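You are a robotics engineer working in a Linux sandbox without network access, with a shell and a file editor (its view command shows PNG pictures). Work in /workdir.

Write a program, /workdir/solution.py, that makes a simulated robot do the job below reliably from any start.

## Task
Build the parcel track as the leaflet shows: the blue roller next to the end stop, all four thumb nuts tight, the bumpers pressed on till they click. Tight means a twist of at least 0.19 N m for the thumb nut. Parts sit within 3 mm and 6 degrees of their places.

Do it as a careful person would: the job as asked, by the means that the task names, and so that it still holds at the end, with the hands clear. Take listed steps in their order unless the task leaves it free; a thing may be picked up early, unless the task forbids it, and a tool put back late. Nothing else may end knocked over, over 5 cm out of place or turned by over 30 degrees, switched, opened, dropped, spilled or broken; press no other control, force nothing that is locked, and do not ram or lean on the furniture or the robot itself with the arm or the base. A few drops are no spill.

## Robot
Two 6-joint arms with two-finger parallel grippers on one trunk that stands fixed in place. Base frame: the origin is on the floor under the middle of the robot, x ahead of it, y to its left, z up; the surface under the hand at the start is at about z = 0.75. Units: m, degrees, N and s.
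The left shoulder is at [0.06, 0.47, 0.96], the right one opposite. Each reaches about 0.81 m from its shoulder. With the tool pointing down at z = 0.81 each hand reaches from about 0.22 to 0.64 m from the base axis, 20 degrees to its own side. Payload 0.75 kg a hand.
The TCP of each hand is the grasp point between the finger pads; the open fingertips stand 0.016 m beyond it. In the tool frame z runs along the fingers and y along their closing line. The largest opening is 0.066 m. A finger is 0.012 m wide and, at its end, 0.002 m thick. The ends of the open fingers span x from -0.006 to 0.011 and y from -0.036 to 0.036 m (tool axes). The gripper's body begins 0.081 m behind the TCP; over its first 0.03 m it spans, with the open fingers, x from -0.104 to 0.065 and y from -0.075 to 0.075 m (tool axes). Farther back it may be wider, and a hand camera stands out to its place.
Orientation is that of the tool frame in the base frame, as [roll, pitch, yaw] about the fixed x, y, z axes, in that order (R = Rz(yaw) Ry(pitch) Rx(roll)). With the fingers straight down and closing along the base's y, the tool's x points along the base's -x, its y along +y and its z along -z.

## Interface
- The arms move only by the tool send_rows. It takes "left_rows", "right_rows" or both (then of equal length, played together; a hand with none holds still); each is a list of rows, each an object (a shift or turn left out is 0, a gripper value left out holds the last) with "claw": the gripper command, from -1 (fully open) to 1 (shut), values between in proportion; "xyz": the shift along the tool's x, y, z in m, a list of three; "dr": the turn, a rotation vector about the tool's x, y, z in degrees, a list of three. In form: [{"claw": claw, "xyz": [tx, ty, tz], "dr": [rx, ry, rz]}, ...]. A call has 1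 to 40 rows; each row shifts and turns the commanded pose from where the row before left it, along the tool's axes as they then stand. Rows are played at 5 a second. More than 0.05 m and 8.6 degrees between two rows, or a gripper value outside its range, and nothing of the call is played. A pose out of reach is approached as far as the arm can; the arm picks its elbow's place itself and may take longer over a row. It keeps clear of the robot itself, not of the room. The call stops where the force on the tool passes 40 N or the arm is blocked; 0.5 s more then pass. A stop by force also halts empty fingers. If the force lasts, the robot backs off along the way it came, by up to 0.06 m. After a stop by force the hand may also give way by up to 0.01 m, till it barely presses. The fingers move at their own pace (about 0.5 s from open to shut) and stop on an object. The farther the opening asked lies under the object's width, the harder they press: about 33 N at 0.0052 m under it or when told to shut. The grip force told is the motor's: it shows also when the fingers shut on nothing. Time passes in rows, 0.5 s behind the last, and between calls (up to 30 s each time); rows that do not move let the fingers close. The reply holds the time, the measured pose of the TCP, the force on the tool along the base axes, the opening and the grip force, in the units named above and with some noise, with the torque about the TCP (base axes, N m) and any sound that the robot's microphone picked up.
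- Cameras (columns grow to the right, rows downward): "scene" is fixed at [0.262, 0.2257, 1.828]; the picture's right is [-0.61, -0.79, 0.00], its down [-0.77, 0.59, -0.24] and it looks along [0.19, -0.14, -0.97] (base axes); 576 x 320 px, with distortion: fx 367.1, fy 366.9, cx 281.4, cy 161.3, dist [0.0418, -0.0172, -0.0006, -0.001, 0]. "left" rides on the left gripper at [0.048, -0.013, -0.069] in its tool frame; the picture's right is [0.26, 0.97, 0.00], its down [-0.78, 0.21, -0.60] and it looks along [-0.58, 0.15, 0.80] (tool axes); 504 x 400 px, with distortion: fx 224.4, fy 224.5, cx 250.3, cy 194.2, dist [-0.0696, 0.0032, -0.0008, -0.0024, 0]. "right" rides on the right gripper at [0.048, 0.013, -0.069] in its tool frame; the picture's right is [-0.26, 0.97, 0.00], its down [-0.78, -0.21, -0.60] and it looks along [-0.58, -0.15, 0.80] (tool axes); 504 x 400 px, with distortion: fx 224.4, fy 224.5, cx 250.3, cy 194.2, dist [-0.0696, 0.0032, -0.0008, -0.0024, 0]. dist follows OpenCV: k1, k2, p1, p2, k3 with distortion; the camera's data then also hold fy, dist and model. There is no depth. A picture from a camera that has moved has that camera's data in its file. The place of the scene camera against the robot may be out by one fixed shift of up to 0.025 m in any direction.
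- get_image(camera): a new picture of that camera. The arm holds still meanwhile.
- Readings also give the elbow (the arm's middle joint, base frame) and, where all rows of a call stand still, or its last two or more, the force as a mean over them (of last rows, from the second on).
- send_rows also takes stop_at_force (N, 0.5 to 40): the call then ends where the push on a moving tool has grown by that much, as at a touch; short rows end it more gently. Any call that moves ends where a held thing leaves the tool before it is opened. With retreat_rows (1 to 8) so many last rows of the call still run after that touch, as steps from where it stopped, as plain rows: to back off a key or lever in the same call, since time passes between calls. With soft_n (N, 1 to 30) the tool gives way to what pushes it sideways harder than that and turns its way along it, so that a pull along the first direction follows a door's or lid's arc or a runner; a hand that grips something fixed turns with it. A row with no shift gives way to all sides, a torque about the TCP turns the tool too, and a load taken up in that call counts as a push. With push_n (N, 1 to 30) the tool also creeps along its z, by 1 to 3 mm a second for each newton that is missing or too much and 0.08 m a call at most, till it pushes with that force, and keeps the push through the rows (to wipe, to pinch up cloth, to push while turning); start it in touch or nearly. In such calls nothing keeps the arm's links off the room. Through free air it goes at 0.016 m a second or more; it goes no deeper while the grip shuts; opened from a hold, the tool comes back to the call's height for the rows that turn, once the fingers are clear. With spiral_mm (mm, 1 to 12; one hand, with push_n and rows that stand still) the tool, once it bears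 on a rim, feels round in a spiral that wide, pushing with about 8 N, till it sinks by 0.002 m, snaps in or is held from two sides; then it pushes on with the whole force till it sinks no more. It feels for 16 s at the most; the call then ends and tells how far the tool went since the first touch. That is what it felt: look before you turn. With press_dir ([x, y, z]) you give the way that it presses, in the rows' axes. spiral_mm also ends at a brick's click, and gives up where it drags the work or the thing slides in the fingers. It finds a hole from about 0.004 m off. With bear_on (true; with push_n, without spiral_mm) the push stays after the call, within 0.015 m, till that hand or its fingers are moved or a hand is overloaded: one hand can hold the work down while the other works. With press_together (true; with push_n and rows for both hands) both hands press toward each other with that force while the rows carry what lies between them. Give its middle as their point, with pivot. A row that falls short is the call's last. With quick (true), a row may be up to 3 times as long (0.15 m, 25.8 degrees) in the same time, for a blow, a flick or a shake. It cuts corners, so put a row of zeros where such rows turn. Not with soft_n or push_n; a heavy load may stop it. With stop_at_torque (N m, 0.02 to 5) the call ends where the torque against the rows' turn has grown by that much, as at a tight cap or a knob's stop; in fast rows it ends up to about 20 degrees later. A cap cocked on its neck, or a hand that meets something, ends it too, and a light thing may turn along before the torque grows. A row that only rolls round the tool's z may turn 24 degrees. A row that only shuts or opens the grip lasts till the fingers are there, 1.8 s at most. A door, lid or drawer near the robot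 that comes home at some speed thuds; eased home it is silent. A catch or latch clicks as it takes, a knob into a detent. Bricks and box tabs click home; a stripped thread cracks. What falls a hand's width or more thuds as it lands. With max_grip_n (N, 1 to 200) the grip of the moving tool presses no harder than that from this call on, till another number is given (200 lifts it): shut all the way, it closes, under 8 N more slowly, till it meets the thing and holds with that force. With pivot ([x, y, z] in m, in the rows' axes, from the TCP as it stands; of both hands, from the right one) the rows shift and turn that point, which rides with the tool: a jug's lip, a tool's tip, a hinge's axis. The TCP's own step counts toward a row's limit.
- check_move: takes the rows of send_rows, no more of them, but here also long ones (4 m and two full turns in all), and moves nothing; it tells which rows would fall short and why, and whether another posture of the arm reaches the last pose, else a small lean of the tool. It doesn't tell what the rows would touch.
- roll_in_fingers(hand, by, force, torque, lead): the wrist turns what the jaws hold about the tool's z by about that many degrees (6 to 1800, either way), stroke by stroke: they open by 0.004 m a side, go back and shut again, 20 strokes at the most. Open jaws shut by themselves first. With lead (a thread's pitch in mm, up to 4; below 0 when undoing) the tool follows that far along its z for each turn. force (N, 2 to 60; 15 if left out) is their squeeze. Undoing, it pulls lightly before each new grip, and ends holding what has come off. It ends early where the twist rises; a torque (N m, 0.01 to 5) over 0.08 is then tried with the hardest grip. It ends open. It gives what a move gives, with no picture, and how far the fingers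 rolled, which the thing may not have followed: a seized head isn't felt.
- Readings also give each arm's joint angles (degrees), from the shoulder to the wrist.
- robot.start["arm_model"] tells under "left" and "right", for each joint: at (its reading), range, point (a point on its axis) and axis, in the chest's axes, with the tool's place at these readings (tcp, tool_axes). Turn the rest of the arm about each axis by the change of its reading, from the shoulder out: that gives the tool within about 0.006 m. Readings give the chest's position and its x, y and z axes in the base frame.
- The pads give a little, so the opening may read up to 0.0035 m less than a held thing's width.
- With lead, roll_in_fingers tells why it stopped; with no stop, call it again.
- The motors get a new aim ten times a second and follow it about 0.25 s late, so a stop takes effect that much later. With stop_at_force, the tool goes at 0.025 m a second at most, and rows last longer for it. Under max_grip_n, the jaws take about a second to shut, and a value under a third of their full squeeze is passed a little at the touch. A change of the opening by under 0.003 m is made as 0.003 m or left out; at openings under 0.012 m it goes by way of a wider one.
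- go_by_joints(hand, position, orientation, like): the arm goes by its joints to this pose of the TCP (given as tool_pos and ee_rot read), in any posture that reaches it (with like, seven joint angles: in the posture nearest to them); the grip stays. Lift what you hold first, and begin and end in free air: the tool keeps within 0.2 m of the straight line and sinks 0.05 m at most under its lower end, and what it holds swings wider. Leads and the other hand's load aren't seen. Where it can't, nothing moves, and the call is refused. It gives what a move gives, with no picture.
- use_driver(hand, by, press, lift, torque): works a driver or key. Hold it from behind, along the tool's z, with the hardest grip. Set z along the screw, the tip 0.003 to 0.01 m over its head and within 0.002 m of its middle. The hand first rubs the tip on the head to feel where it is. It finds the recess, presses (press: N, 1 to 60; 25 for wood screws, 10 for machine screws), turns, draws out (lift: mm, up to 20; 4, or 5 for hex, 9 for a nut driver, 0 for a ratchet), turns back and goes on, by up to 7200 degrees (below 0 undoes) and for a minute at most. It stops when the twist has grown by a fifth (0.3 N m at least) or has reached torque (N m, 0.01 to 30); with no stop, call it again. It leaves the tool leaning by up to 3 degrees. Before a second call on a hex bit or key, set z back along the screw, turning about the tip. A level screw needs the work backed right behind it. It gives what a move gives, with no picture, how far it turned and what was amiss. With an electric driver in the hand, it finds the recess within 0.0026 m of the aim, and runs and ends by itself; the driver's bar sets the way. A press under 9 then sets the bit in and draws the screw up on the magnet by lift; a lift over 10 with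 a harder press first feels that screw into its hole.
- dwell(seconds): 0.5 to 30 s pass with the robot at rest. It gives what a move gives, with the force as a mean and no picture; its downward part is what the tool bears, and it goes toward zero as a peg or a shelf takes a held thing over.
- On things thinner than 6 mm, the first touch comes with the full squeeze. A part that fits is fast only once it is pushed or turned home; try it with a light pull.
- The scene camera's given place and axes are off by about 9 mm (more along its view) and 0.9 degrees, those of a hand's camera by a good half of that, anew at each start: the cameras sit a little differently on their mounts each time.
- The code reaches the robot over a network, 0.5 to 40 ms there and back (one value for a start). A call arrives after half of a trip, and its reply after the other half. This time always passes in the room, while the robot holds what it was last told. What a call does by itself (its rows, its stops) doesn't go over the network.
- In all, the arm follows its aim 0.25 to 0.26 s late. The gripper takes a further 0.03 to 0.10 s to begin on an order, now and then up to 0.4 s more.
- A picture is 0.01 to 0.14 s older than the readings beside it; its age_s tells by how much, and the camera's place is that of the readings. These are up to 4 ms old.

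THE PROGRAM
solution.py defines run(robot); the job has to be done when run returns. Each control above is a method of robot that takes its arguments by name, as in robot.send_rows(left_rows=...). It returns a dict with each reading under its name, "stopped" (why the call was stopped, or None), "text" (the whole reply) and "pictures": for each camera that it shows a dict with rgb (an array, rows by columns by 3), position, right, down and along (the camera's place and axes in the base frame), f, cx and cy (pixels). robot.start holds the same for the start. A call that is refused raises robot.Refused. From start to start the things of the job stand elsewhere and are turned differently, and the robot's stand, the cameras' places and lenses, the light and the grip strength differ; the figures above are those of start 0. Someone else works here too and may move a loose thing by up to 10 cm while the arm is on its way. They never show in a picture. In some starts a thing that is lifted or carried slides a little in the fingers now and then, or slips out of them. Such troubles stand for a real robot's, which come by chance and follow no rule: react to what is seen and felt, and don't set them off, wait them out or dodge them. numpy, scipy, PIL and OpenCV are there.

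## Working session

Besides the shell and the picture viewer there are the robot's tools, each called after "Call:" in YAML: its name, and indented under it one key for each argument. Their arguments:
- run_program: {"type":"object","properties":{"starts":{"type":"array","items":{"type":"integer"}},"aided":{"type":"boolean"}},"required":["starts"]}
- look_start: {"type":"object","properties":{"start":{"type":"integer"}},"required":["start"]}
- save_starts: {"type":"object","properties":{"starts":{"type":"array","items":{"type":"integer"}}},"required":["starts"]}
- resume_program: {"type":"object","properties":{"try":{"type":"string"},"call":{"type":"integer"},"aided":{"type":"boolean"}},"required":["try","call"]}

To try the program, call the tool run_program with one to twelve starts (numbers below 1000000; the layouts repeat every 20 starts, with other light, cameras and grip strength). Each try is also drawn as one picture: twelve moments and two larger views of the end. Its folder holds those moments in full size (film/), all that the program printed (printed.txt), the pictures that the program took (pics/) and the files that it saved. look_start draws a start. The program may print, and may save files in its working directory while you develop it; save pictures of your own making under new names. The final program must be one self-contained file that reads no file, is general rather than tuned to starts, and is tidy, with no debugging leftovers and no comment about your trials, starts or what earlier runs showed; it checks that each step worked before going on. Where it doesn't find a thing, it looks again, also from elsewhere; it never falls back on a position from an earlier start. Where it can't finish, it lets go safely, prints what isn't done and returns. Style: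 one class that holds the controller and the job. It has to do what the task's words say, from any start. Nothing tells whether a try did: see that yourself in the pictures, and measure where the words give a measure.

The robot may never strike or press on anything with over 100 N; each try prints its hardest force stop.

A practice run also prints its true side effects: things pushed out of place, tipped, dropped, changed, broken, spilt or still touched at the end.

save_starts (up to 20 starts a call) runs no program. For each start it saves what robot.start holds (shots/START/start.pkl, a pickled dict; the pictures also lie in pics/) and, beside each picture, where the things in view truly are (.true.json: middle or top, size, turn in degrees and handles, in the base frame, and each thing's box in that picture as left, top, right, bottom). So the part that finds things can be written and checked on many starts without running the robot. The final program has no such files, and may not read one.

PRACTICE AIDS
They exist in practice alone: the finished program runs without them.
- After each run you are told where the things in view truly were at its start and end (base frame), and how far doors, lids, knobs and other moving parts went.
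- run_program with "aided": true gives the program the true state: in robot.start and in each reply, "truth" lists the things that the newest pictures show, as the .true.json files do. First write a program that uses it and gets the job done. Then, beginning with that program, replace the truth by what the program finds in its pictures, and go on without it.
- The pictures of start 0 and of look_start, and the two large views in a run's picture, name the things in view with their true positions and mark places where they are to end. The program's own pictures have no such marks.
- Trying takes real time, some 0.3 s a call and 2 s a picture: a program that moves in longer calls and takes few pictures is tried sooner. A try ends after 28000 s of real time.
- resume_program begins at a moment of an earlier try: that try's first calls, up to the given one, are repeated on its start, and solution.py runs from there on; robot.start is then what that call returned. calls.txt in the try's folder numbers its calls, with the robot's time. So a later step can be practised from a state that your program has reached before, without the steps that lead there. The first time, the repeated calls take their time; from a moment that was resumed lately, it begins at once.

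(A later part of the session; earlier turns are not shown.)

```bash
cd /workdir && cat src/e_core.py
```

```text
# ---------------------------------------------------------------- controller and job

# How far the joints' readings may be off for good, and how far besides from one posture to the next.
JOINT_DOUBT, SLACK = np.radians([(1.5, 1.5, 1.5, 3, 2, 3.5), (0.1, 0.15, 0.2, 0.35, 0.3, 0.35)])

# How long and round parts may move in the fingers, how a part may be off on the mat and in its seat,
# and by what share its size may differ from its model's.
SLIP, SLIDE = spread((5, 0.5, 4), (1, 8, 1)), spread((4, 0.5, 4), (0.5, 2, 0.5))
SHOVE, ASKEW, SIZE_DOUBT = spread((6, 6, 0.2), (0.2, 0.2, 5)), spread((3, 3, 7), 3), 0.02

# How well, in mm and degrees, the pose of a part that has just been found on the mat is known.
ON_MAT = (4.5, 4.5, 0.3), (0.3, 0.3, 4)

# The direction, in the tool's frame, in which a hand camera looks past the fingertips.
LINE_OF_SIGHT = unit((-0.3, 0, 1))

# The height map for keeping clear: its cell, the margins that are kept, and its extent.
CELL, MARGINS = 0.0015, (0.0015, 0.003, 0.006, 0.012)
MAP_CORNER, MAP_SHAPE = np.array([0.0, -0.75]), (680, 1000)


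class ParcelTrack:
    """Builds the parcel track.

    One Kalman filter holds the errors of both arms and of all cameras together with the poses of the frame and
    the parts; every picture is matched against the parts' edges and refines it. The arms are driven joint by
    joint with their friction allowed for. A step that fails raises RuntimeError."""

    def __init__(self, robot):
        self.robot, self.troubles = robot, (RuntimeError, ValueError, robot.Refused)
        self.bodies, self.cov = {}, np.zeros((0, 0))
        self.q, self.aim, self.command, self.opening, self.claw, self.mount = {}, {}, {}, {}, {}, {}
        self.bias = {hand: np.zeros((2, 6)) for hand in HANDS}
        self.held, self.adrift = dict.fromkeys(HANDS), dict.fromkeys(HANDS, False)
        self.heard, self.mirages, self.frame_seen = "", [], False
        self.read(robot.start)
        for hand in HANDS:
            given = make_view(robot.start["pictures"][hand])["given"]
            self.mount[hand] = inverse(self.reading(robot.start, hand)) @ given
            self.add(hand + " base", None, shoulder(hand), spread(2, 0.3))
            self.add(hand, hand + " base", None, np.diag(np.r_[JOINT_DOUBT, SLACK] ** 2), offset=np.zeros(12))
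            self.add(hand + " camera", hand, self.mount[hand], spread(4.5, 0.4))
            self.claw[hand] = -1.0
        self.add("scene camera", None, make_view(robot.start["pictures"]["scene"])["given"], spread(14, 0.9))
        self.add("frame", None, pose((0.55, 0, RAIL_TOP)), np.zeros((6, 6)), solids=frame_solids())
        self.add("bench", None, self.where("frame"), np.zeros((6, 6)), solids=bench_solids())

    # ------------------------------------------------------------ where things are

    def add(self, name, parent, T, cov, **more):
        span = slice(len(self.cov), len(self.cov) + len(cov))
        self.cov = block_diag(self.cov, cov)
        self.bodies[name] = dict(parent=parent, pose=T, span=span, **more)

    def put(self, name, parent, T, mm, degrees, axes=np.eye(3)):
        """Forget what was known of a part; it is now at T on parent, give or take so much along the axes."""
        body, P = self.bodies[name], self.where(parent)
        cov = spread(mm, degrees, P[:3, :3].T @ axes)
        spins = KINDS[body["kind"]]["spins"] if "kind" in body else None
        if spins is not None:
            axis = P[:3, :3].T @ T[:3, :3] @ spins
            keep = block_diag(np.eye(3), np.eye(3) - np.outer(axis, axis))
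            cov = keep @ cov @ keep
        self.cov[body["span"]] = self.cov[:, body["span"]] = 0
        self.cov[body["span"], body["span"]] = cov
        body.update(parent=parent, pose=inverse(P) @ T)

    def locate(self, name):
        """A body's pose in the room, and how the filter's errors move it."""
        if name is None:
            return np.eye(4), np.zeros((6, len(self.cov)))
        body = self.bodies[name]
        P, G = self.locate(body["parent"])
        local, own = body["pose"], np.eye(6)
        if name in HANDS:
            local, J = chain(self.q[name] + self.offset(name))
            own = np.hstack([J, J])
        T = P @ local
        G = lever(T[:3, 3] - P[:3, 3]) @ G
        G[:, body["span"]] += block_diag(P[:3, :3], P[:3, :3]) @ own
        return T, G

    def where(self, name):
        return self.locate(name)[0]

    def offset(self, hand):
        return self.bodies[hand]["offset"].reshape(2, 6).sum(0)

    def tool_at(self, hand, q):
        return self.bodies[hand + " base"]["pose"] @ chain(q + self.offset(hand))[0]

    def solve(self, hand, T):
        """The joint readings at which the tool truly is at T, or None."""
        q = joints_for(inverse(self.bodies[hand + " base"]["pose"]) @ T)
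        if q is not None:
            q = q - self.offset(hand)
            if (q > JOINT_RANGE[0]).all() and (q < JOINT_RANGE[1]).all():
                return q

    def reach(self, hand, T, slack=0.004):
        """The joint readings for T or, where that is just out of reach, for a pose a little nearer."""
        inward = unit((shoulder(hand)[:3, 3] - T[:3, 3] + WRIST * T[:3, 2]) * (1, 1, 0))
        for shift in np.linspace(0, slack, 26):
            q = self.solve(hand, pose(shift * inward) @ T)
            if q is not None:
                return q
        raise RuntimeError(f"the {hand} arm cannot reach there")

    def parts(self, *kinds):
        return [name for name, body in self.bodies.items()
                if body.get("kind") in (kinds or KINDS) and not body.get("lost")]

    def round(self, name):
        return KINDS[self.bodies[name]["kind"]]["spins"] is EZ

    def ends(self, name):
        """The two points of a part, in its own axes, at which it meets the frame."""
        return np.outer((-1, 1), EX) * min(STUD_Y, KINDS[self.bodies[name]["kind"]]["size"][0] / 2)

    def things(self, without=()):
        names = [name for name in ["frame"] + self.parts() if name not in without]
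        return [(self.bodies[name]["solids"], self.where(name)) for name in names]

    def gripper(self, hand):
        return finger(1, self.opening[hand]) + finger(-1, self.opening[hand]) + palm(hand)

    def jostle(self):
        """The frame stands loose, so that work on it may have moved it a little."""
        span = self.bodies["frame"]["span"]
        self.cov[span, span] += spread((0.4, 0.4, 0), (0, 0, 0.12))

    # ------------------------------------------------------------ seeing

    def picture(self, eye):
        """A new picture, with a mask over what the grippers hide."""
        view = make_view(self.robot.get_image(camera=eye)["pictures"][eye])
        if eye in HANDS:
            self.follow(eye, self.q[eye], view["given"] @ inverse(self.mount[eye]))
        view.update(name=eye + " camera", grippers=[(self.gripper(hand), self.where(hand)) for hand in HANDS])
        view["blind"] = view["robot"] = silhouette(view, self.where(view["name"]), view["grippers"], 4)
        return view

    def setting(self, view, name):
        """All else that may show around a body in a picture."""
        view["blind"] = view["robot"] * (self.bodies[name]["parent"] not in HANDS)
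        return self.things([name]) + [(self.bodies["bench"]["solids"], self.where("bench"))] + view["grippers"]

    def measure(self, view, name, least=0.4, doubt=None, solids=None, others=None):
        """Match a body's edges in a picture and let the filter learn from it; tells the share that matched.

        doubt is the covariance of a slip or shove, which is believed only where it explains more edges."""
        (camera, Gc), (T, Gt), body = self.locate(view["name"]), self.locate(name), self.bodies[name]
        H, span = Gt - lever(T[:3, 3] - camera[:3, 3]) @ Gc, body["span"]
        prior = H @ self.cov @ H.T + spread(0.15, 0.05)
        targets, others, shifted = [(solids or body["solids"], T)], others or self.setting(view, name), False
        repeats = np.outer((-1, 1), SLOT_PITCH * T[:3, 1]) if name == "frame" else ()
        fit = align(view, camera, targets, others, T[:3, 3], prior, repeats=repeats)
        if doubt is not None:
            wide = prior + H[:, span] @ doubt @ H[:, span].T
            rival = align(view, camera, targets, others, T[:3, 3], wide)
            shifted = rival["share"] > fit["share"] + 0.12 and rival["count"] > fit["count"] + 6
            fit, prior = (rival, wide) if shifted else (fit, prior)
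        view["fit"] = fit
        view["shifted"] = shifted  # DEV
        if fit["share"] < least or fit["count"] < 14:
            return 0.0
        if shifted:
            self.cov[span, span] += doubt
        ray = fit["middle"] - camera[:3, 3]
        self.learn(H, prior, fit, np.r_[ray, 0, 0, 0] * SIZE_DOUBT * ("kind" in body))
        return fit["share"]

    def learn(self, H, prior, fit, unsure):
        """Update the filter from a fit that may be off by some multiple of the twist unsure."""
        information, sureness = fit["information"], np.linalg.inv(prior)
        evidence = (sureness + information) @ fit["twist"]
        discount = np.eye(6) - np.outer(information @ unsure, unsure) / (1 + unsure @ information @ unsure)
        after = np.linalg.inv(sureness + discount @ information)
        gain = self.cov @ H.T @ sureness
        self.cov -= gain @ (prior - after) @ gain.T
        self.cov = (self.cov + self.cov.T) / 2
        change = gain @ after @ discount @ evidence
        for body in self.bodies.values():
            if "offset" in body:
                body["offset"] += change[body["span"]]
            else:
                body["pose"] = motion(change[body["span"]], body["pose"][:3, 3]) @ body["pose"]

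    def trace(self, view, name):
        """Look for a long part's ends all along its line, and take it to be there if they show clearly better."""
        body, camera, others = self.bodies[name], self.where(view["name"]), self.setting(view, name)
        best, first = (0.0, 0.0), view["fit"]
        for shift in np.arange(-9, 10) * 0.012:
            T = self.where(name) @ pose(shift * EX)
            fit = align(view, camera, [(body["solids"], T)], others, T[:3, 3], spread((5, 1, 1), 0.4, T[:3, :3]), 200)
            if (fit["share"] > max(0.45, first["share"] + 0.1) and fit["ends"] > max(0.35, first["ends"] + 0.2)
                    and fit["count"] > 1.1 * first["count"] + 4):
                best = max(best, (fit["share"] + fit["ends"], shift + fit["twist"][:3] @ T[:3, 0]))
        if abs(best[1]) > 0.004:
            body["pose"] = body["pose"] @ pose(best[1] * EX)
            self.cov[body["span"], body["span"]] += spread((5, 0, 0), 0, body["pose"][:3, :3])
            return self.measure(view, name)

    def look(self, eye, name, wary=True):
        """Take a picture and measure the frame and a part in it; tells how well the part matched."""
        view = self.picture(eye)
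        self.measure(view, "frame")
        self.frame_seen |= view["fit"]["share"] > 0.33
        doubt = SHOVE if name not in self.held.values() else SLIDE if self.round(name) else SLIP
        share = self.measure(view, name, doubt=doubt if wary else None)
        if wary and self.held[eye] != name and not self.round(name) and view["fit"]["ends"] < 0.4:
            share = self.trace(view, name) or share
            share = share if view["fit"]["ends"] > 0.2 else min(share, 0.45)
        return share

    # ------------------------------------------------------------ moving

    @staticmethod
    def reading(reply, hand):
        return pose(reply[hand + "_tool_pos"],
                    Rotation.from_euler("xyz", reply[hand + "_ee_rot"], degrees=True).as_matrix())

    def follow(self, hand, q, T):
        """Take over joint readings, sharpened by the finer reading T of the tool's pose."""
        tool, J = chain(q)
        weight = np.array([1 / 0.00012] * 3 + [1 / 0.0007] * 3)
        miss = difference(inverse(shoulder(hand)) @ T, tool)
        q = q + np.linalg.lstsq(np.vstack([J * weight[:, None], np.eye(6) / 0.0007]),
                                np.r_[miss * weight, np.zeros(6)], rcond=None)[0]
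        if hand in self.bodies:
            body = self.bodies[hand]
            slack = slice(body["span"].start + 6, body["span"].stop)
            fade = np.exp(-np.linalg.norm(q - self.q[hand]) / np.radians(40))
            body["offset"][6:] *= fade
            self.cov[slack] *= fade
            self.cov[:, slack] *= fade
            self.cov[slack, slack] += (1 - fade ** 2) * np.diag(SLACK ** 2)
        self.q[hand] = q

    def read(self, reply):
        for hand in HANDS:
            q = np.radians(np.delete(reply[hand + "_joint angles"], 2)) * SENSE[hand]
            self.follow(hand, q, self.reading(reply, hand))
            self.opening[hand] = reply[hand + "_opening"]
        self.last = reply
        self.heard += "".join(line for line in reply["text"].lower().splitlines() if "heard" in line)

    def band(self, hand, q):
        return friction_band(q) + self.bias[hand]

    def jump(self, hand, q):
        """Go by joints, which also tells anew what the arm is commanded to."""
        aim = q - self.band(hand, q).mean(0)
        T = shoulder(hand) @ chain(aim)[0]
        self.read(self.robot.go_by_joints(
            hand=hand, position=T[:3, 3].tolist(), like=np.insert(np.degrees(aim) * SENSE[hand], 2, 0).tolist(),
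            orientation=Rotation.from_matrix(T[:3, :3]).as_euler("xyz", degrees=True).tolist()))
        self.believe(hand, aim)
        self.adrift[hand] = False

    def believe(self, hand, aim):
        self.aim[hand], self.command[hand] = aim, chain(aim)[0]

    def send(self, hand, aims, claws=None, free=True):
        """Play joint commands as rows, one or more for each, rounded as the robot rounds them.

        Being stopped is a failure only where the way should have been free."""
        rows, aim, T = [], self.aim[hand], self.command[hand]
        for goal, claw in zip(aims, claws or [None] * len(aims)):
            goal = np.r_[goal[:2], max(goal[2], STRAIGHTEST), goal[3:]]
            whole = difference(chain(goal)[0], chain(aim)[0])
            n = int(max(np.linalg.norm(whole[:3]) / 0.044, np.linalg.norm(whole[3:]) / 0.14)) + 1
            self.claw[hand] = float(self.claw[hand] if claw is None else claw)
            for aim in np.linspace(aim, goal, n + 1)[1:]:
                step = inverse(T) @ chain(aim)[0] if np.abs(whole).max() > 1e-9 else np.eye(4)
                xyz, dr = np.round(step[:3, 3], 4), np.round(np.degrees(rotvec(step[:3, :3])), 2)
                T = T @ motion(np.r_[xyz, np.radians(dr)])
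                rows.append(dict(xyz=xyz.tolist(), dr=dr.tolist(), claw=self.claw[hand]))
        for first in range(0, len(rows), 40):
            self.read(self.robot.send_rows(**{hand + "_rows": rows[first:first + 40]}))
            self.adrift[hand] |= bool(self.last["stopped"]) or "out of reach" in self.last["text"]
            if self.last["stopped"]:
                self.believe(hand, self.q[hand])
                if free:
                    raise RuntimeError(f"the {hand} arm was stopped: {self.last['stopped']}")
                return
        self.aim[hand], self.command[hand] = aim, T

    def lead(self, hand, path, start=None, aim=None):
        """Commands that drag the joints along a path against their friction, and the way each moved last."""
        at = self.q[hand] if start is None else start
        aim, way, aims = self.aim[hand] if aim is None else aim, np.zeros(6), []
        for q in path:
            moves = np.abs(q - at) > DEAD_ZONE
            turned = np.where(moves, np.sign(q - at), way)
            low, high = self.band(hand, q)
            lag = np.where(turned > 0, low, high)
            ready = np.where(turned != way, at - lag, aim)
            if len(path) > 1 and not aims and np.abs(ready - aim).max() > 0.004:
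                aims.append(ready)
            at, way = np.where(moves, q, at), turned
            aim = np.where(way != 0, at - lag, aim)
            aims.append(aim)
        return aims, way

    def drive(self, hand, path, free=True, claw=None, pause=0):
        """Follow a path of joint readings, after so many rows' pause for the fingers. In free air, the miss tells
        the joints' friction or, once the robot has cut a command short, what the arm is commanded to."""
        aims, way = self.lead(hand, path)
        aims = [self.aim[hand]] * pause + aims + aims[-1:]
        self.send(hand, aims, [claw] * len(aims), free)
        miss = (self.q[hand] - path[-1]) * (way != 0)
        if free and self.adrift[hand]:
            self.believe(hand, self.aim[hand] + 0.8 * miss)
        elif free and np.degrees(path[-1][2]) > STRAIGHT + 22:
            self.bias[hand] += np.clip(miss, -0.009, 0.009) * np.where(way > 0, [[0.3], [0.12]], [[0.12], [0.3]])
            self.bias[hand] = np.clip(self.bias[hand], -0.015, 0.015)

    def line(self, hand, A, B, step):
        """Joint readings along the straight way from pose A to pose B."""
        twist = difference(B, A)
        n = int(max(np.linalg.norm(twist[:3]), 0.2 * np.linalg.norm(twist[3:])) / step) + 1
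        path = [self.solve(hand, motion(twist * s, A[:3, 3]) @ A) for s in np.arange(1, n) / n]
        return [q for q in path if q is not None] + [self.reach(hand, B)]

    def glide(self, hand, T, step=0.008, free=True, claw=None):
        self.drive(hand, self.line(hand, self.where(hand), T, step), free, claw)

    def lift(self, hand, height, step=0.006, free=True):
        """Raise the tool, and draw it in as far as a stretched arm needs for that."""
        self.glide(hand, self.tool_at(hand, self.reach(hand, raised(self.where(hand), height), 0.04)), step, free)

    def miss(self, hand, T):
        """How far the fingers, or the ends of what they hold, are from where they would be with the tool at T."""
        points, name = 0.03 * np.array([EX, -EX, EY, -EY]), self.held[hand]
        if name:
            points = carry(self.bodies[name]["pose"], self.ends(name))
        return np.linalg.norm((carry(T, points) - carry(self.where(hand), points)) * (1, 1, 0.3), axis=1).max()

    def settle(self, hand, T, tolerance=0.0012, tries=5):
        """Correct the tool's pose till it is at T."""
        for _ in range(tries):
            if self.miss(hand, T) > tolerance:
                self.glide(hand, T, 0.005)

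    def press(self, hand, newtons):
        """Bear down on what the hand is blocked by, and ease what it feels of a sideways push."""
        felt = np.r_[self.last[hand + "_contact_force"], self.last[hand + "_torque"]]
        excess = (felt - np.r_[newtons * EZ, 0, 0, 0]) * (0.6, 0.6, 1, 0.3, 0.3, 0.3)
        aims = list(self.aim[hand] + np.outer((0.35, 0.7, 1, 1), chain(self.q[hand])[1].T @ excess / STIFFNESS))
        self.send(hand, aims, free=False)

    def relax(self, hand):
        """Stop bearing on anything, without moving."""
        self.send(hand, [self.q[hand] - self.band(hand, self.q[hand]).mean(0)] * 2, free=False)

    def comes_up(self, hand):
        """Whether the hand, with what it holds, follows a pull upward, or springs up as the pull is eased."""
        low = self.where(hand)
        for height in (0.005, 0.008, 0.011):
            self.glide(hand, raised(low, height), 0.003, free=False)
            if self.where(hand)[2, 3] > low[2, 3] + 0.0025:
                break
            if self.last[hand + "_contact_force"][2] < -9:
                self.relax(hand)
                return self.where(hand)[2, 3] > low[2, 3] + 0.003
        return True

    def jaws(self, hand, opening):
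        self.send(hand, [self.aim[hand]] * 3, [claw_for(opening)] * 3)

    # ------------------------------------------------------------ keeping clear

    def relief(self, without=()):
        """Height maps of all that stands on the bench, grown by each of the margins."""
        without = [*without, *self.held.values()]
        behind = MAP_CORNER[0] + CELL * np.arange(MAP_SHAPE[0]) - self.where("bench")[0, 3]
        profile = np.interp(behind, [0.121, 0.122, 0.151, 0.153, 0.175, 0.28], [0, 0.027, 0.027, 0.105, 0.105, 0.4])
        heights = np.repeat(MAT_TOP + profile[:, None], MAP_SHAPE[1], 1).astype(np.float32)
        for solids, T in self.things(without):
            for solid in solids:
                cells = (carry(T, solid["hull"])[:, :2] - MAP_CORNER) / CELL
                (i, j), (k, m) = np.clip([cells.min(0), cells.max(0) + 2], 0, MAP_SHAPE).astype(int)
                spots = np.moveaxis(np.mgrid[i:k, j:m], 0, -1).reshape(-1, 2) * CELL + MAP_CORNER
                eye = np.r_[T[:2, 3], 100.0]
                rays = np.c_[spots - eye[:2], np.full(len(spots), RAIL_TOP - 100)] / (100 - RAIL_TOP)
                tops = 100 - cast([([solid], T)], eye, rays)[0].reshape(k - i, m - j)
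                heights[i:k, j:m] = np.maximum(heights[i:k, j:m], tops)
        return np.stack([cv2.dilate(heights, disc(round(margin / CELL))) + margin for margin in MARGINS], -1)

    @staticmethod
    def intrusion(relief, points):
        """How deep the points reach into each margin."""
        i, j = np.clip(np.round((points[:, :2] - MAP_CORNER) / CELL).astype(int), 0, np.subtract(MAP_SHAPE, 1)).T
        return np.maximum(relief[i, j] - points[:, 2:], 0).max(0)

    @staticmethod
    def fingers_skin(opening):
        one = FINGER_SKIN + (0, opening / 2, 0)
        return np.vstack([one, one * (1, -1, 1)])

    def effort(self, hand, T, relief=None, opening=0.066):
        """How awkward a tool pose is: stretched arm, strained wrist, tight space. Infinite where it won't do."""
        q = self.solve(hand, T)
        if q is None:
            return np.inf
        bend, roll, pitch, twist = np.degrees(q[2:]) - (STRAIGHT, 0, 0, 0)
        if bend < 19.5 or pitch < 12 or abs(twist) > 160 or abs(roll) > 135:
            return np.inf
        cost = (max(0, 45 - bend) / 18) ** 2 + (max(0, 28 - bend) / 2.5) ** 2
        cost += (max(0, 40 - pitch) / 15) ** 2 + (twist / 140) ** 6 + (roll / 110) ** 4
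        if T[0, 3] < TRUNK_FRONT + 0.16:
            points = carry(shoulder(hand) @ chain(q)[0], np.vstack([PALM_SKIN[hand], self.fingers_skin(opening)[::9]]))
            clearance = np.maximum(points[:, 0] - TRUNK_FRONT, points[:, 2] - TRUNK_TOP).min()
            cost += (max(0, 0.02 - clearance) / 0.008) ** 2 if clearance > -0.005 else np.inf
        if relief is not None:
            tips = self.intrusion(relief, carry(T, self.fingers_skin(opening)))
            body = self.intrusion(relief, carry(T, PALM_SKIN[hand]))
            if tips[0] > 0.0005 or body[1] > 0:
                return np.inf
            cost += np.minimum(tips / 0.003, 1) @ (0, 2, 0.4, 0) + np.minimum(body / 0.005, 1) @ (0, 0, 3, 1)
        return cost

    def travel(self, hand, T, claw=None):
        """Take the tool to T over everything in between, with room for what it holds to slide a little."""
        goal, start, relief, name = self.reach(hand, T, 0.01), self.where(hand), self.relief(), self.held[hand]
        cloud = [self.fingers_skin(self.opening[hand])[::2], PALM_SKIN[hand]]
        if name:
            load = carry(self.bodies[name]["pose"], skin(self.bodies[name]["solids"], 0.005))
            cloud += [load, load + 0.008 * EZ]
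        elif claw is not None:
            cloud.append(self.fingers_skin(0.033 * (1 - claw))[::2])
        cloud = np.vstack(cloud)

        def sweep(a, b):
            poses = [self.tool_at(hand, q) for q in np.linspace(a, b, 7)]
            size = sum(max(np.linalg.norm(d[:3]) / 0.03, np.linalg.norm(d[3:]) / 0.1)
                       for d in map(difference, poses[1:], poses))
            n = int(1.15 * size) + 2
            return [a + (b - a) * (s - np.sin(2 * np.pi * s) / 12) for s in np.arange(1, n + 1) / n]

        for height in min(start[2, 3], T[2, 3]) + np.arange(0, 0.3, 0.012):
            first, second = (self.reach(hand, raised(A, max(0, height - A[2, 3])), 0.1) for A in (start, T))
            depth = np.array([self.intrusion(relief, carry(self.tool_at(hand, q), cloud))
                              for q in np.linspace(first, second, 2 * len(sweep(first, second)) + 1)])
            short = np.abs(second - first).max() < 0.12
            if not depth[:, 2 if short else 3].any():
                corners = [self.q[hand], first, second, goal]
                legs = [sweep(a, b) for a, b in zip(corners, corners[1:]) if np.abs(b - a).max() > 0.002]
                path = [q for leg in legs for q in leg + leg[-1:]] + [goal]
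                return self.drive(hand, path, claw=claw)
        raise RuntimeError(f"the {hand} arm finds no free way")

    def home(self, hand):
        return pose((0.3, 0.56 * SIDE[hand], 0.95), turn(EZ, 15 * SIDE[hand]) @ DOWN)

    def at_home(self, hand):
        return np.linalg.norm(self.where(hand)[:3, 3] - self.home(hand)[:3, 3]) < 0.05

    def park(self, hand):
        if not self.at_home(hand):
            self.travel(hand, self.home(hand))
        if self.adrift[hand]:
            self.jump(hand, self.solve(hand, self.home(hand)))
```

```bash
cd /workdir && sed -n 1,290p src/f_job.py
```

```text
    # ------------------------------------------------------------ finding things

    def find_fingers(self, hand):
        """Find out how the hand camera sits against the fingers."""
        for attempt, opening in enumerate((0.066, 0.04, 0.066, 0.05, 0.066, 0.04)):
            if attempt in (2, 4):
                self.jump(hand, self.solve(hand, self.home(hand) @ pose(rotation=turn(EY, -12 * attempt))))
            self.jaws(hand, opening)
            view = self.picture(hand)
            view["blind"] = 0 * view["robot"]
            backdrop = [([box((-9, 9), (-9, 9), (0.3, 0.4), "table", edges=False)], self.where(hand))]
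            tips = [finger(side, self.opening[hand])[0] for side in (1, -1)]
            share = self.measure(view, hand, 0.75, solids=tips, others=backdrop)
            if share and attempt % 2:
                return self.jaws(hand, 0.066)
        raise RuntimeError(f"the {hand} camera does not show its fingers")

    def gaze(self, hand, target, distance, heading, pitch):
        """The tool pose from which the hand camera looks at a point past the fingertips."""
        R = turn(EZ, heading) @ turn(EY, -pitch) @ DOWN
        return pose(target - R @ (self.mount[hand][:3, 3] + distance * LINE_OF_SIGHT), R)

    def find_frame(self):
        """Find the frame from above or, failing that, with a hand camera."""
        frame = self.bodies["frame"]
        for eye in ("scene", "scene", "left", "right"):
            if eye in HANDS:
                self.jump(eye, self.solve(eye, pose((0.36, 0.1 * SIDE[eye], 1.05), DOWN)))
            view = self.picture(eye)
            camera, region, found = self.where(view["name"]), ((0.35, 0.75), (-0.25, 0.25)), False
            turns = [turn(EZ, yaw) for yaw in range(-15, 16, 3)]
            for _, T in search(view, camera, frame["solids"], RAIL_TOP, region, turns, 0.004)[:3]:
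                if not found:
                    self.put("frame", None, T, (15, 15, 0.2), (0.05, 0.05, 1.5))
                    if not self.parts():
                        self.bodies["bench"]["pose"] = T
                    found = self.measure(view, "frame", 0.4)
            if eye in HANDS:
                self.jump(eye, self.solve(eye, self.home(eye)))
            if found:
                return
        raise RuntimeError("the frame is nowhere to be seen")

    def face(self, hand, target, distance, axis=EZ, without=(), dip=0.65):
        """Point the hand camera at something, across a level axis if one is given, from where the arm is at ease
        and clear of the other hand. Tells the pose taken, which differs from those without, or None."""
        relief, tool, gripper = self.relief(), self.where(other(hand)), self.gripper(other(hand))
        cloud, options = np.vstack([self.fingers_skin(0.066)[::6], PALM_SKIN[hand][::2]]), []
        for more, heading, pitch in itertools.product(np.arange(5) * 0.03, range(-120, 121, 12), range(0, 61, 10)):
            T = self.gaze(hand, target, distance + more, heading, pitch)
            ray = T[:3, :3] @ LINE_OF_SIGHT
            if SIDE[hand] * ray[1] < 0.2 and all(ray @ U[:3, :3] @ LINE_OF_SIGHT < 0.9 for U in without):
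                cost = 30 * more + 9 * (ray[:2] @ axis[:2]) ** 2 + 25 * (ray[2] + dip) ** 2
                options.append((cost + self.effort(hand, T), T))
        for cost, T in sorted(options, key=rating):
            if np.isfinite(cost) and self.effort(hand, T, relief) < self.effort(hand, T) + 0.5:
                way = [self.tool_at(hand, q) for q in np.linspace(self.solve(hand, T), self.q[hand], 8)[:5]]
                if all(gap(gripper, carry(inverse(raised(tool, height)) @ U, cloud)) > 0.03
                       for U in way for height in (0, -0.04, 0.02)):
                    self.travel(hand, T, claw=-1)
                    return T

    def missing(self, *kinds):
        """Those of the kinds of which some parts are unaccounted for."""
        return [kind for kind in kinds or KINDS if len(self.parts(kind)) < KINDS[kind]["count"]]

    def spot(self, view, region=MAT):
        """Enter the missing parts that show in a picture, within a region of the bench."""
        from_above, bench = view["name"] == "scene camera", self.where("bench")
        xs, ys = bench[:2, 3:] + np.clip(region, *np.add(MAT, (0.005, -0.005)).T[..., None])
        cuts = np.linspace(*ys, 5 if from_above else 3)
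        strips = list(zip(cuts - 0.004, cuts[1:] + 0.004))
        for kind in self.missing():
            shape, camera, tries = KINDS[kind], self.where(view["name"]), 0
            view["blind"] = view["robot"] | silhouette(view, camera, self.things(), 1)
            hits = [hit for strip in strips for height, turns in postures(kind, not from_above)
                    for hit in search(view, camera, shape["solids"], MAT_TOP + height, (xs, strip), turns,
                                      0.0025, bench, (0.08, 0.25, 1) if kind == "steel" else (1, 1, 1))]
            for score, T in sorted(hits, key=rating, reverse=True):
                if score < shape["score"] - 0.03 * (not from_above) or tries > 10 or not self.missing(kind):
                    break
                if (from_above and self.refuted(kind, T)) or self.taken(kind, T):
                    continue
                name, tries = self.enter(kind, T), tries + 1
                if kind != "steel" or not from_above:
                    least = 0.45 if from_above or kind == "steel" else 0.55
                    sure = self.measure(view, name, least)
                    self.bodies[name]["lost"] = not sure or self.taken(kind, self.where(name), name)

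    def seek(self, *kinds, dip=0.92):
        """Look for missing parts all over the mat with the hand cameras."""
        for y, x in itertools.product((0.33, 0.11, -0.33, -0.11), (-0.17, 0.02)):
            if self.missing(*kinds):
                hand, target = HANDS[y < 0], carry(self.where("bench"), (x, y, MAT_TOP - RAIL_TOP))
                self.park(other(hand))
                if self.face(hand, target, 0.26, dip=dip) is not None:
                    view = self.picture(hand)
                    self.measure(view, "frame")
                    self.spot(view, np.add.outer((x, y), (-0.14, 0.14)))

    def survey(self):
        """Find the frame and the parts on the mat anew, from above; what doesn't show stays where it was last seen."""
        for hand in HANDS:
            self.park(hand)
        known = []
        for name in self.loose():
            if self.bodies[name]["parent"] is None:
                known.append((self.bodies[name]["kind"], self.where(name)))
                self.bodies[name]["lost"] = True
        view = self.picture("scene")
        if not self.measure(view, "frame", 0.3, SHOVE):
            self.find_frame()
        self.spot(view)
        for kind, T in known:
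            if self.missing(kind) and not self.taken(kind, T):
                self.enter(kind, T)

    def taken(self, kind, T, itself=None):
        """Whether a part at T would lie where something else is known to be."""
        spine = carry(T, np.outer(np.linspace(-0.4, 0.4, 9), EX) * KINDS[kind]["size"][0])
        for name in ["frame"] + [name for name in self.parts() if name != itself]:
            size = (0.168, 0.4) if name == "frame" else KINDS[self.bodies[name]["kind"]]["size"][:2]
            offsets = carry(inverse(level(self.where(name), "frame")), spine)[:, :2]
            if (np.abs(offsets) < np.array(size) / 2 + 0.006).all(1).any():
                return True
        return False

    def enter(self, kind, T):
        name = next((name for name, body in self.bodies.items() if body.get("kind") == kind and body["lost"]),
                    f"{kind} {len(self.parts(kind)) + 1}")
        if name not in self.bodies:
            self.add(name, None, T, np.zeros((6, 6)), kind=kind, solids=KINDS[kind]["solids"], turned=0, running=None)
        self.bodies[name].update(lost=False, fitted=False)
        self.put(name, None, T, *ON_MAT)
        return name

    def learn_arm(self, hand):
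        """Look at the frame from several sides, which tells the arm's errors."""
        F, side, seen = self.where("frame"), SIDE[hand], 0
        for x, y, distance, heading, pitch in ((-0.03, 0.03, 0.3, -15, 10), (-0.04, 0.08, 0.2, -55, 5),
                                               (-0.02, 0.1, 0.18, 10, 35), (-0.04, 0.02, 0.17, -45, 40),
                                               (-0.06, 0.13, 0.16, -95, 25)):
            T = self.gaze(hand, carry(F, (x, side * y, 0)), distance, side * heading, pitch)
            while self.effort(hand, T) > 3 and T[0, 3] > 0.2:
                T = pose((-0.015, 0.008 * side, 0)) @ T
            if self.solve(hand, T) is not None:
                self.travel(hand, T)
                view = self.picture(hand)
                seen += bool(self.measure(view, "frame", 0.45))
        if seen < 2:
            raise RuntimeError(f"the {hand} camera cannot make out the frame")

    def prepare(self):
        for hand in HANDS:
            self.jump(hand, self.solve(hand, self.home(hand)))
        for hand in HANDS:
            self.find_fingers(hand)
        self.find_frame()
        for hand in HANDS[::-1]:
            self.learn_arm(hand)
            self.park(hand)
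        self.bodies["bench"]["pose"] = self.where("frame")
        self.spot(self.picture("scene"))
        self.seek()

    # ------------------------------------------------------------ picking and placing

    def grasps(self, kind, passing=False, roll=0):
        """Grasps to choose from, the easiest first; for passing a part on, only such as leave room on it."""
        offsets = dict(stop=(0, 0.025, 0.04, 0.055, 0.07), guide=(0, 0.025, 0.045, 0.065), nut=(0,), bumper=(0,)).get(
            kind, (0, 0.012, 0.024, 0.036))
        rises = dict(steel=(0, 0.003), blue=(0, 0.003), nut=(0, 0.003, 0.006),
                     stop=(0, 0.001, 0.002) if roll else (0,)).get(kind, (0,))
        leans = [*range(0, 45, 5), *np.arange(45, 59, 2.5)] if KINDS[kind]["spins"] is EZ else range(0, 51, 10)
        options = [((lean / 35) ** 2 + (offset / 0.03) ** 2 + rise / 0.003,
                    grasp(kind, lean, -offset - (kind == "nut") * rise / 3, rise, r))
                   for lean in leans for offset in offsets for rise in rises for r in {roll, -roll}
                   if (not passing or (lean >= 20 and offset >= offsets[2])) and (kind != "stop" or lean <= 20 or offset)]
        return sorted(options, key=rating)

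    def room(self, kind, G=np.eye(4)):
        """The opening with which the fingers come to a part and leave it."""
        return min(0.066, self.width(kind, G) + (0.008 if KINDS[kind]["spins"] is EX else 0.011))

    @staticmethod
    def width(kind, G):
        """How wide a part is between the fingers of a grasp."""
        size = KINDS[kind]["size"]
        if kind == "guide":
            return size[1] * abs(G[1, 1]) + size[2] * abs(G[2, 1])
        return size[2 if kind == "stop" and abs(G[2, 1]) > 0.7 else 1]

    def stance(self, hand, kind, T, G, relief):
        """The least awkward way for a hand with grasp G to have a part at T: its effort, and the part's pose."""
        options, opening = [], self.room(kind, G)
        for S in variants(kind):
            cost = self.effort(hand, T @ S @ G, None, opening) + (np.arccos(np.clip(S[2, 2], -1, 1)) / 0.4) ** 2
            if np.isfinite(cost) and self.solve(hand, T @ S @ raised(G, 0.035)) is not None:
                options.append((cost, T @ S))
        best = (np.inf, None)
        for cost, U in sorted(options, key=rating):
            if cost < best[0]:
                cost += self.effort(hand, U @ G, relief, opening) - self.effort(hand, U @ G, None, opening)
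                best = min(best, (cost, U), key=rating)
        return best

    def plan(self, hand, name, places, **which):
        """The best grasp for having a part at all of these places: its effort, itself, and the part's first pose."""
        kind, relief, best = self.bodies[name]["kind"], self.relief([name]), (np.inf, None, None)
        for cost, G in self.grasps(kind, **which):
            for T in places[::-1]:
                if cost < best[0]:
                    more, U = self.stance(hand, kind, T, G, relief)
                    cost += more
            if cost < best[0]:
                best = (cost, G, U)
        return best

    def lying(self, name):
        """The pose from which a loose part is picked up; only a guide or the end stop may lie aslant or on its side."""
        kind = self.bodies[name]["kind"]
        return self.where(name) if KINDS[kind]["spins"] is None else level(self.where(name), kind)

    def axis(self, name):
        """The direction of a long part's length, or of a round part's bore."""
        return self.where(name)[:3, 2 if KINDS[self.bodies[name]["kind"]]["spins"] is EZ else 0]

    def holds(self, hand, name):
        width = self.width(self.bodies[name]["kind"], inverse(self.where(name)) @ self.where(hand))
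        return width - 0.0045 < self.opening[hand] < width + 0.003

    def grip(self, hand, name, G, back):
        """From a look at a part, close in on it along back and, unless a finger lands on something, take it."""
        opening = self.room(self.bodies[name]["kind"], G)
        self.glide(hand, self.where(name) @ pose(0.022 * back) @ G, claw=claw_for(opening))
        self.settle(hand, self.where(name) @ pose(0.022 * back) @ G, 0.0015)
        self.glide(hand, self.where(name) @ G, 0.005)
        short = difference(inverse(self.where(name)) @ self.where(hand), G)[:3] @ back
        if short < 0.005 or np.abs(self.last[hand + "_contact_force"][2]) < 9:
            self.settle(hand, self.where(name) @ G, 0.0012, 3)
            self.jaws(hand, 0)
            if self.holds(hand, name):
                return
            if self.opening[hand] < 0.002 and self.bodies[name]["parent"] is None:
                self.mirages.append((self.bodies[name]["kind"], self.where(name)[:3, 3]))
            self.jaws(hand, opening)
        self.glide(hand, self.where(name) @ pose(0.035 * back) @ G)
        raise RuntimeError(f"the grip on {name} failed")

    def seize(self, hand, name, G, U):
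        """Go to a part that is at U, look at it and shut the fingers on it. A poor match is not believed: the
        part is then looked at from the side."""
        body, poses, up = self.bodies[name], [], U[2, :3] if self.round(name) else unit(-G[:3, 2] * (0, 1, 1))
        body["pose"], hover = inverse(self.where(body["parent"])) @ U, pose(0.035 * up) @ G
        self.travel(hand, U @ hover, claw=-1)
        seen = self.look(hand, name)
        while seen < 0.5 and len(poses) < 2:
            T = self.face(hand, self.where(name)[:3, 3], 0.16, self.axis(name), poses)
            if T is None:
                break
            if not poses and body["parent"] is None:
                self.put(name, None, self.where(name), *ON_MAT)
            poses.append(T)
            seen = max(seen, self.look(hand, name))
        if not seen:
            self.refute(name)
        if self.miss(hand, self.where(name) @ hover) > 0.012:
            self.travel(hand, self.where(name) @ hover)
            self.look(hand, name, wary=not poses)
        self.grip(hand, name, G, up)

    def pick(self, hand, name, G, U):
        if self.bodies[name]["parent"] is None:
            self.bodies[name]["rest"] = U
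            self.bodies[name].setdefault("first rest", U)
        self.seize(hand, name, G, U)
        self.attach(hand, name)
        self.lift(hand, 0.03, 0.008)

    def meeting(self, giver, name, grip, G):
        """Where a long part can pass from grasp grip to the other hand's grasp G: the effort, the part's pose,
        and the turn between the two hands' ideas of its axes."""
        kind, relief, best = self.bodies[name]["kind"], self.relief([name]), (np.inf, None, None)
        facing = turn(EZ, 180 * (G[0, 3] * grip[0, 3] > 0))
        cloud = np.vstack([self.fingers_skin(0.066), self.fingers_skin(self.room(kind, G)), PALM_SKIN[other(giver)]])
        gripper = finger(1, self.width(kind, grip)) + finger(-1, self.width(kind, grip)) + palm(giver)
        spins = []
        for spin in range(-80, 81, 10) if KINDS[kind]["spins"] is EX else [0]:
            S = pose(rotation=facing @ turn(EX, spin))
            clearance = min(gap(gripper, carry(inverse(grip) @ S @ G @ pose((0, 0, -back)), cloud))
```

```bash
cd /workdir && sed -n 290,530p src/f_job.py
```

```text
            clearance = min(gap(gripper, carry(inverse(grip) @ S @ G @ pose((0, 0, -back)), cloud))
                            for back in (0, 0.02, 0.04))
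            spins += [(max(0, 0.025 - clearance) / 0.005, S)] * int(clearance > 0.008)
        surface = skin(KINDS[kind]["solids"], 0.008)
        for yaw, y, height, x, roll in itertools.product((0, -20, 20), (0, -0.07, 0.07), (0.05, 0.07, 0.09),
                                                         (0.13, 0.17, 0.22), range(-50, 51, 10)):
            R = turn(EZ, yaw + 90 * SIDE[giver] * np.sign(grip[0, 3])) @ turn(EX, roll)
            H = pose((self.where("frame")[0, 3] - x, y, MAT_TOP + height), R)
            base = 15 * height + abs(yaw) / 30 + abs(y) * 7 + 3 * (H @ grip)[2, 1] ** 2
            if base < best[0] and not self.intrusion(relief, carry(H, surface)).any():
                base += self.effort(giver, H @ grip, relief, 0.05)
                for cost, S in spins:
                    cost += base + 3 * (H @ S @ G)[2, 1] ** 2
                    if cost < best[0]:
                        best = min(best, (cost + self.effort(other(giver), H @ S @ G, relief, 0.05), H, S),
                                   key=rating)
        return best

    def hand_over(self, giver, taker, name, G):
        """Pass a long part from hand to hand, low over the mat; G is the taker's grasp."""
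        body = self.bodies[name]
        grip = inverse(body["pose"])
        _, H, S = self.meeting(giver, name, grip, G)
        if H is None:
            raise RuntimeError(f"the hands cannot meet to pass {name} on")
        self.travel(giver, H @ grip)
        self.look(giver, name)
        body["pose"] = body["pose"] @ S
        hover = self.where(name) @ G @ pose((0, 0, -0.04))
        self.travel(taker, pose((0, 0.07 * SIDE[taker], 0)) @ hover, claw=-1)
        self.glide(taker, hover, 0.015)
        if not self.look(taker, name):
            self.glide(taker, pose((0, 0.07 * SIDE[taker], 0)) @ hover, 0.015)
            raise RuntimeError(f"{name} does not show in the other hand")
        self.grip(taker, name, G, -G[:3, 2])
        self.jaws(giver, self.opening[giver] + 0.018)
        self.held[giver] = None
        self.attach(taker, name)
        self.glide(giver, self.where(giver) @ pose((0, 0, -0.035)))
        self.glide(giver, pose((0, 0.07 * SIDE[giver], 0.01)) @ self.where(giver), 0.02)
        self.park(giver)

    def fetch(self, name, goal, hands=HANDS):
        """Get a part into a hand that can bring it to the goal, and tell which that is."""
        kind, here = self.bodies[name]["kind"], self.lying(name)
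        direct = {hand: self.plan(hand, name, [here, goal]) for hand in hands}
        hand = min(hands, key=lambda h: direct[h][0])
        ways = [(direct[hand][0], hand, None)]
        if direct[hand][0] > 4 and KINDS[kind]["spins"] is not EZ:
            for giver, taker in (HANDS, HANDS[::-1]):
                first = self.plan(giver, name, [here], passing=True, roll=90 * (abs(here[2, 2]) < 0.7))
                for roll in (0, 43) if kind == "guide" and first[1] is not None else (0,):
                    second = self.plan(taker, name, [goal], passing=True, roll=roll)
                    cost = first[0] / 2 + second[0] + roll / 15
                    if cost < min(ways, key=rating)[0]:
                        cost += self.meeting(giver, name, first[1], second[1])[0] / 3
                        ways.append((cost, taker, (giver, first, second)))
        cost, hand, passing = min(ways, key=rating)
        if not np.isfinite(cost):
            self.rake(name)
        picker, first = passing[:2] if passing else (hand, direct[hand])
        self.park(other(picker))
        self.pick(picker, name, *first[1:])
        if passing:
            self.hand_over(picker, hand, name, passing[2][1])
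        return hand

    def attach(self, hand, name):
        """The fingers have shut on a part, which centres it and squares it to them."""
        tool = self.where(hand)
        local = inverse(tool) @ self.where(name)
        along = self.axis(name) @ tool[:3, :3]
        square = Rotation.align_vectors([along * (1, 0, 1)], [along])[0].as_matrix()
        if self.bodies[name]["kind"] == "stop" and abs(local[1, 1]) > 0.9:
            square = Rotation.align_vectors([local[:3, 1] * EY], [local[:3, 1]])[0].as_matrix()
        local = pose(local[:3, 3] * (1, 0, 1), square @ local[:3, :3])
        self.put(name, hand, tool @ local, (1.2, 0.4, 1.2), (0.8, 2, 0.8), tool[:3, :3])
        self.held[hand] = name

    def release(self, hand, name, parent, T):
        """Let go of a part that is to come to rest at T, and draw back."""
        kind, G = self.bodies[name]["kind"], inverse(self.bodies[name]["pose"])
        up = unit(np.cross(self.where(name)[:3, 0], self.where(hand)[:3, 1])) if KINDS[kind]["spins"] is not EZ else EZ
        self.relax(hand)
        self.jaws(hand, self.room(kind, G))
        self.held[hand] = None
        self.put(name, parent, T, 1.5, 1.2)
        self.glide(hand, pose(0.035 * up * np.sign(up[2])) @ self.where(hand), 0.006)

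    def line_up(self, hand, name, seat, entry, U=None):
        """Bring a held part just over its seat; returns the tool's pose for a shift of the part from that seat.

        The other hand's camera comes to watch a long part from the side."""
        body = self.bodies[name]
        for relief in (self.relief(), self.relief() - 0.004, None):
            if U is None:
                U = self.stance(hand, body["kind"], self.where("frame") @ seat, inverse(body["pose"]), relief)[1]
        if U is None:
            raise RuntimeError(f"the {hand} hand cannot bring {name} to its place")
        turned = inverse(self.where("frame")) @ U

        def over(height, aside=(0, 0)):
            return self.where("frame") @ pose((*aside, height)) @ turned @ inverse(body["pose"])

        self.travel(hand, over(entry + 0.016))
        if KINDS[body["kind"]]["spins"] is not EZ:
            self.face(other(hand), self.landmark(other(hand), name, seat), 0.17, self.axis(name))
        self.frame_seen = False
        for attempt in range(3):
            self.watch(hand, name)
            if self.miss(hand, over(entry + 0.006)) < 0.002:
                break
            if not attempt:
                self.settle(hand, over(entry + 0.013), 0.003, 1)
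            self.glide(hand, over(entry + 0.006), 0.005)
            self.settle(hand, over(entry + 0.006))
        if not self.frame_seen:
            raise RuntimeError("the frame is not where it was")
        return over

    def landmark(self, hand, name, seat):
        """The point to look at when a part goes into its seat: its middle or, of a guide, the hand's own end."""
        own_end = SIDE[hand] * STUD_Y * (self.bodies[name]["kind"] == "guide")
        return carry(self.where("frame"), seat[:3, 3] + (0, own_end, 0.01))

    def watch(self, hand, name, touched=False):
        """Look how a held part sits in the fingers and over the frame; a touch may have turned it in them."""
        if not self.holds(hand, name):
            raise RuntimeError(f"{name} has slipped out of the {hand} hand")
        body, attended = self.bodies[name], not self.at_home(other(hand))
        if touched or attended:
            swing = lever(body["pose"][:3, 3] - (0, 0, 0.011))
            play = spread((1, 0, 0.7) if attended else (0.3, 0, 0.3), (0, 2 if touched else 1, 0))
            self.cov[body["span"], body["span"]] += swing @ play @ swing.T
        from_aside = attended and self.look(other(hand), name)
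        self.look(hand, name, wary=not from_aside)

    def ends_over(self, name, seat):
        """Where a part's two ends are from the middle of its seat, in the frame's axes."""
        return carry(inverse(self.where("frame")) @ self.where(name), self.ends(name)) - seat[:3, 3]

    def height_over(self, name, seat):
        return self.ends_over(name, seat)[:, 2].max()

    def lower(self, hand, name, seat, over, height, aside):
        """Whether a held part goes down to a height over its seat."""
        self.glide(hand, over(height - 0.0045, aside), 0.004, free=False)
        self.watch(hand, name, touched=True)
        return self.height_over(name, seat) < height

    def thread(self, hand, name, seat, entry, heights):
        """Lower a held part into its seat by stages. Where it lands on the rim, lift it and try a little aside;
        a part that spans the rails also gives way to the rail on which one end has caught."""
        over, shift = self.line_up(hand, name, seat, entry), 0.0
        body = self.bodies[name]
        spans, lie = body["kind"] in ("steel", "blue", "stop"), self.axis(name) @ self.where(hand)[:3, :3]
        for attempt in range(14):
            aside = beside(attempt) * (0.3 if spans else 1, 1) + (shift, 0)
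            self.settle(hand, over(entry + 0.004, aside), 0.001)
            if all(self.lower(hand, name, seat, over, height, aside * (height == heights[0])) for height in heights):
                return
            low, high = sorted(self.ends_over(name, seat), key=lambda end: end[2])
            if spans and high[2] > low[2] + 0.003:
                shift = np.clip(shift - 0.0011 * np.sign(high[0]), -0.003, 0.003)
            self.lift(hand, entry + 0.004 - (low[2] + high[2]) / 2, 0.005, free=False)
            if self.axis(name) @ self.where(hand)[:3, :3] @ lie < np.cos(np.radians(20)):
                raise RuntimeError(f"{name} has turned in the fingers")
            self.glide(hand, over(entry + 0.008), 0.005)
            self.watch(hand, name, touched=True)
        raise RuntimeError(f"{name} does not go into its place")

    def sits(self, name, seat):
        """Whether both ends of a part are at their places in a seat."""
        ends = carry(inverse(seat) @ inverse(self.where("frame")) @ self.where(name), self.ends(name))
        if KINDS[self.bodies[name]["kind"]]["spins"] is EZ:
            return np.linalg.norm(ends.mean(0)) < 0.004
        return (np.abs(np.abs(ends) - np.abs(self.ends(name))) < (0.004, 0.003, 0.0027)).all()

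    def confirm(self, hand, name, seat):
        """See that a part sits in its seat, if need be from other sides too."""
        poses, seated = [], self.where("frame") @ seat
        for attempt in range(3):
            if attempt:
                self.park(other(hand))
                T = self.face(hand, self.landmark(hand, name, seat), 0.15, self.axis(name), poses)
                poses += [] if T is None else [T]
            view = self.picture(hand if self.at_home(other(hand)) else other(hand))
            self.measure(view, "frame")
            self.put(name, "frame", self.where("frame") @ seat, 1.0, 0.6)
            if self.measure(view, name, 0.4, ASKEW):
                seated = self.where(name)
                if self.sits(name, seat):
                    self.put(name, "frame", self.where("frame") @ seat, 1.0, 0.6)
                    self.bodies[name]["fitted"] = True
                    return
        self.put(name, "frame", seated, 3, 2)
        raise RuntimeError(f"{name} does not sit in its place")

    def free_spots(self, name, relief):
        """Where a part can be laid down: where it came from or, but for the end stop, on the mat before the frame."""
        body = self.bodies[name]
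        shape, spots = KINDS[body["kind"]], [body["rest"]] if "rest" in body else []
        if body["kind"] == "stop":
            return spots + [body["first rest"]]
        half = shape["size"][2] / 2
        footprint = skin(shape["solids"], 0.005) * (1, 1, 0) + (0, 0, 0.0125 - half)
        spots += [self.where("bench") @ pose((x, y, MAT_TOP - RAIL_TOP + half), turn(EZ, 90))
                  for x in np.arange(-0.131, -0.22, -0.021) for y in np.arange(-0.24, 0.25, 0.04)]
        return [T for T in spots if not self.intrusion(relief, carry(T, footprint)).any()]

    def set_down(self, hand, name, next_grasp=None, spots=None):
        """Lay a held part on a free spot, which suits the (hand, grasp) that is to take it next. Where its grasp
        won't do for that, it falls the last millimetres, or lands on one end and swings level in the fingers."""
        body, relief, best = self.bodies[name], self.relief(), (np.inf, None, None)
        kind, spots = body["kind"], spots or self.free_spots(name, relief)
        tilts = [] if self.round(name) else [(0.002, tilt) for tilt in (-12, 12, -24, 24, -36, 36)]
        for drop, tilt in [(0, 0), (0.006, 0), *tilts, (0.012, 0), (0.02, 0)]:
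            swing = motion(np.r_[0, 0, 0, np.radians(tilt) * EY], (0, 0, 0.011))
            for T in spots:
                cost, U = self.stance(hand, kind, raised(T, drop), inverse(body["pose"]) @ swing, relief)
                if next_grasp and cost < best[0]:
                    cost += min(99, self.stance(next_grasp[0], kind, T, next_grasp[1], relief)[0])
                best = min(best, (cost, U, T), key=rating)
            if best[1] is not None:
                break
        _, U, T = best
        if U is None:
            raise RuntimeError(f"there is no room to put {name} down")
        above = 0.03 + 0.7 * KINDS[kind]["size"][0] * np.sin(np.radians(abs(tilt)))
        self.travel(hand, raised(U, above) @ inverse(body["pose"]) @ swing)
        for attempt in range(8):
            self.watch(hand, name, touched=bool(attempt))
            low = pose((*3 * beside(attempt), -0.002)) @ U @ inverse(body["pose"]) @ swing
            self.settle(hand, raised(low, above), 0.002, 2)
            self.glide(hand, low, 0.004, free=False)
            if self.where(hand)[2, 3] < low[2, 3] + 0.007 or tilt or attempt == 7:
                break
            self.glide(hand, raised(low, above), 0.006)
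        body["pose"] = inverse(swing) @ body["pose"]
        self.release(hand, name, None, pose(np.r_[self.where(name)[:2, 3], T[2, 3]], U[:3, :3]))
        self.look(hand, name)
```

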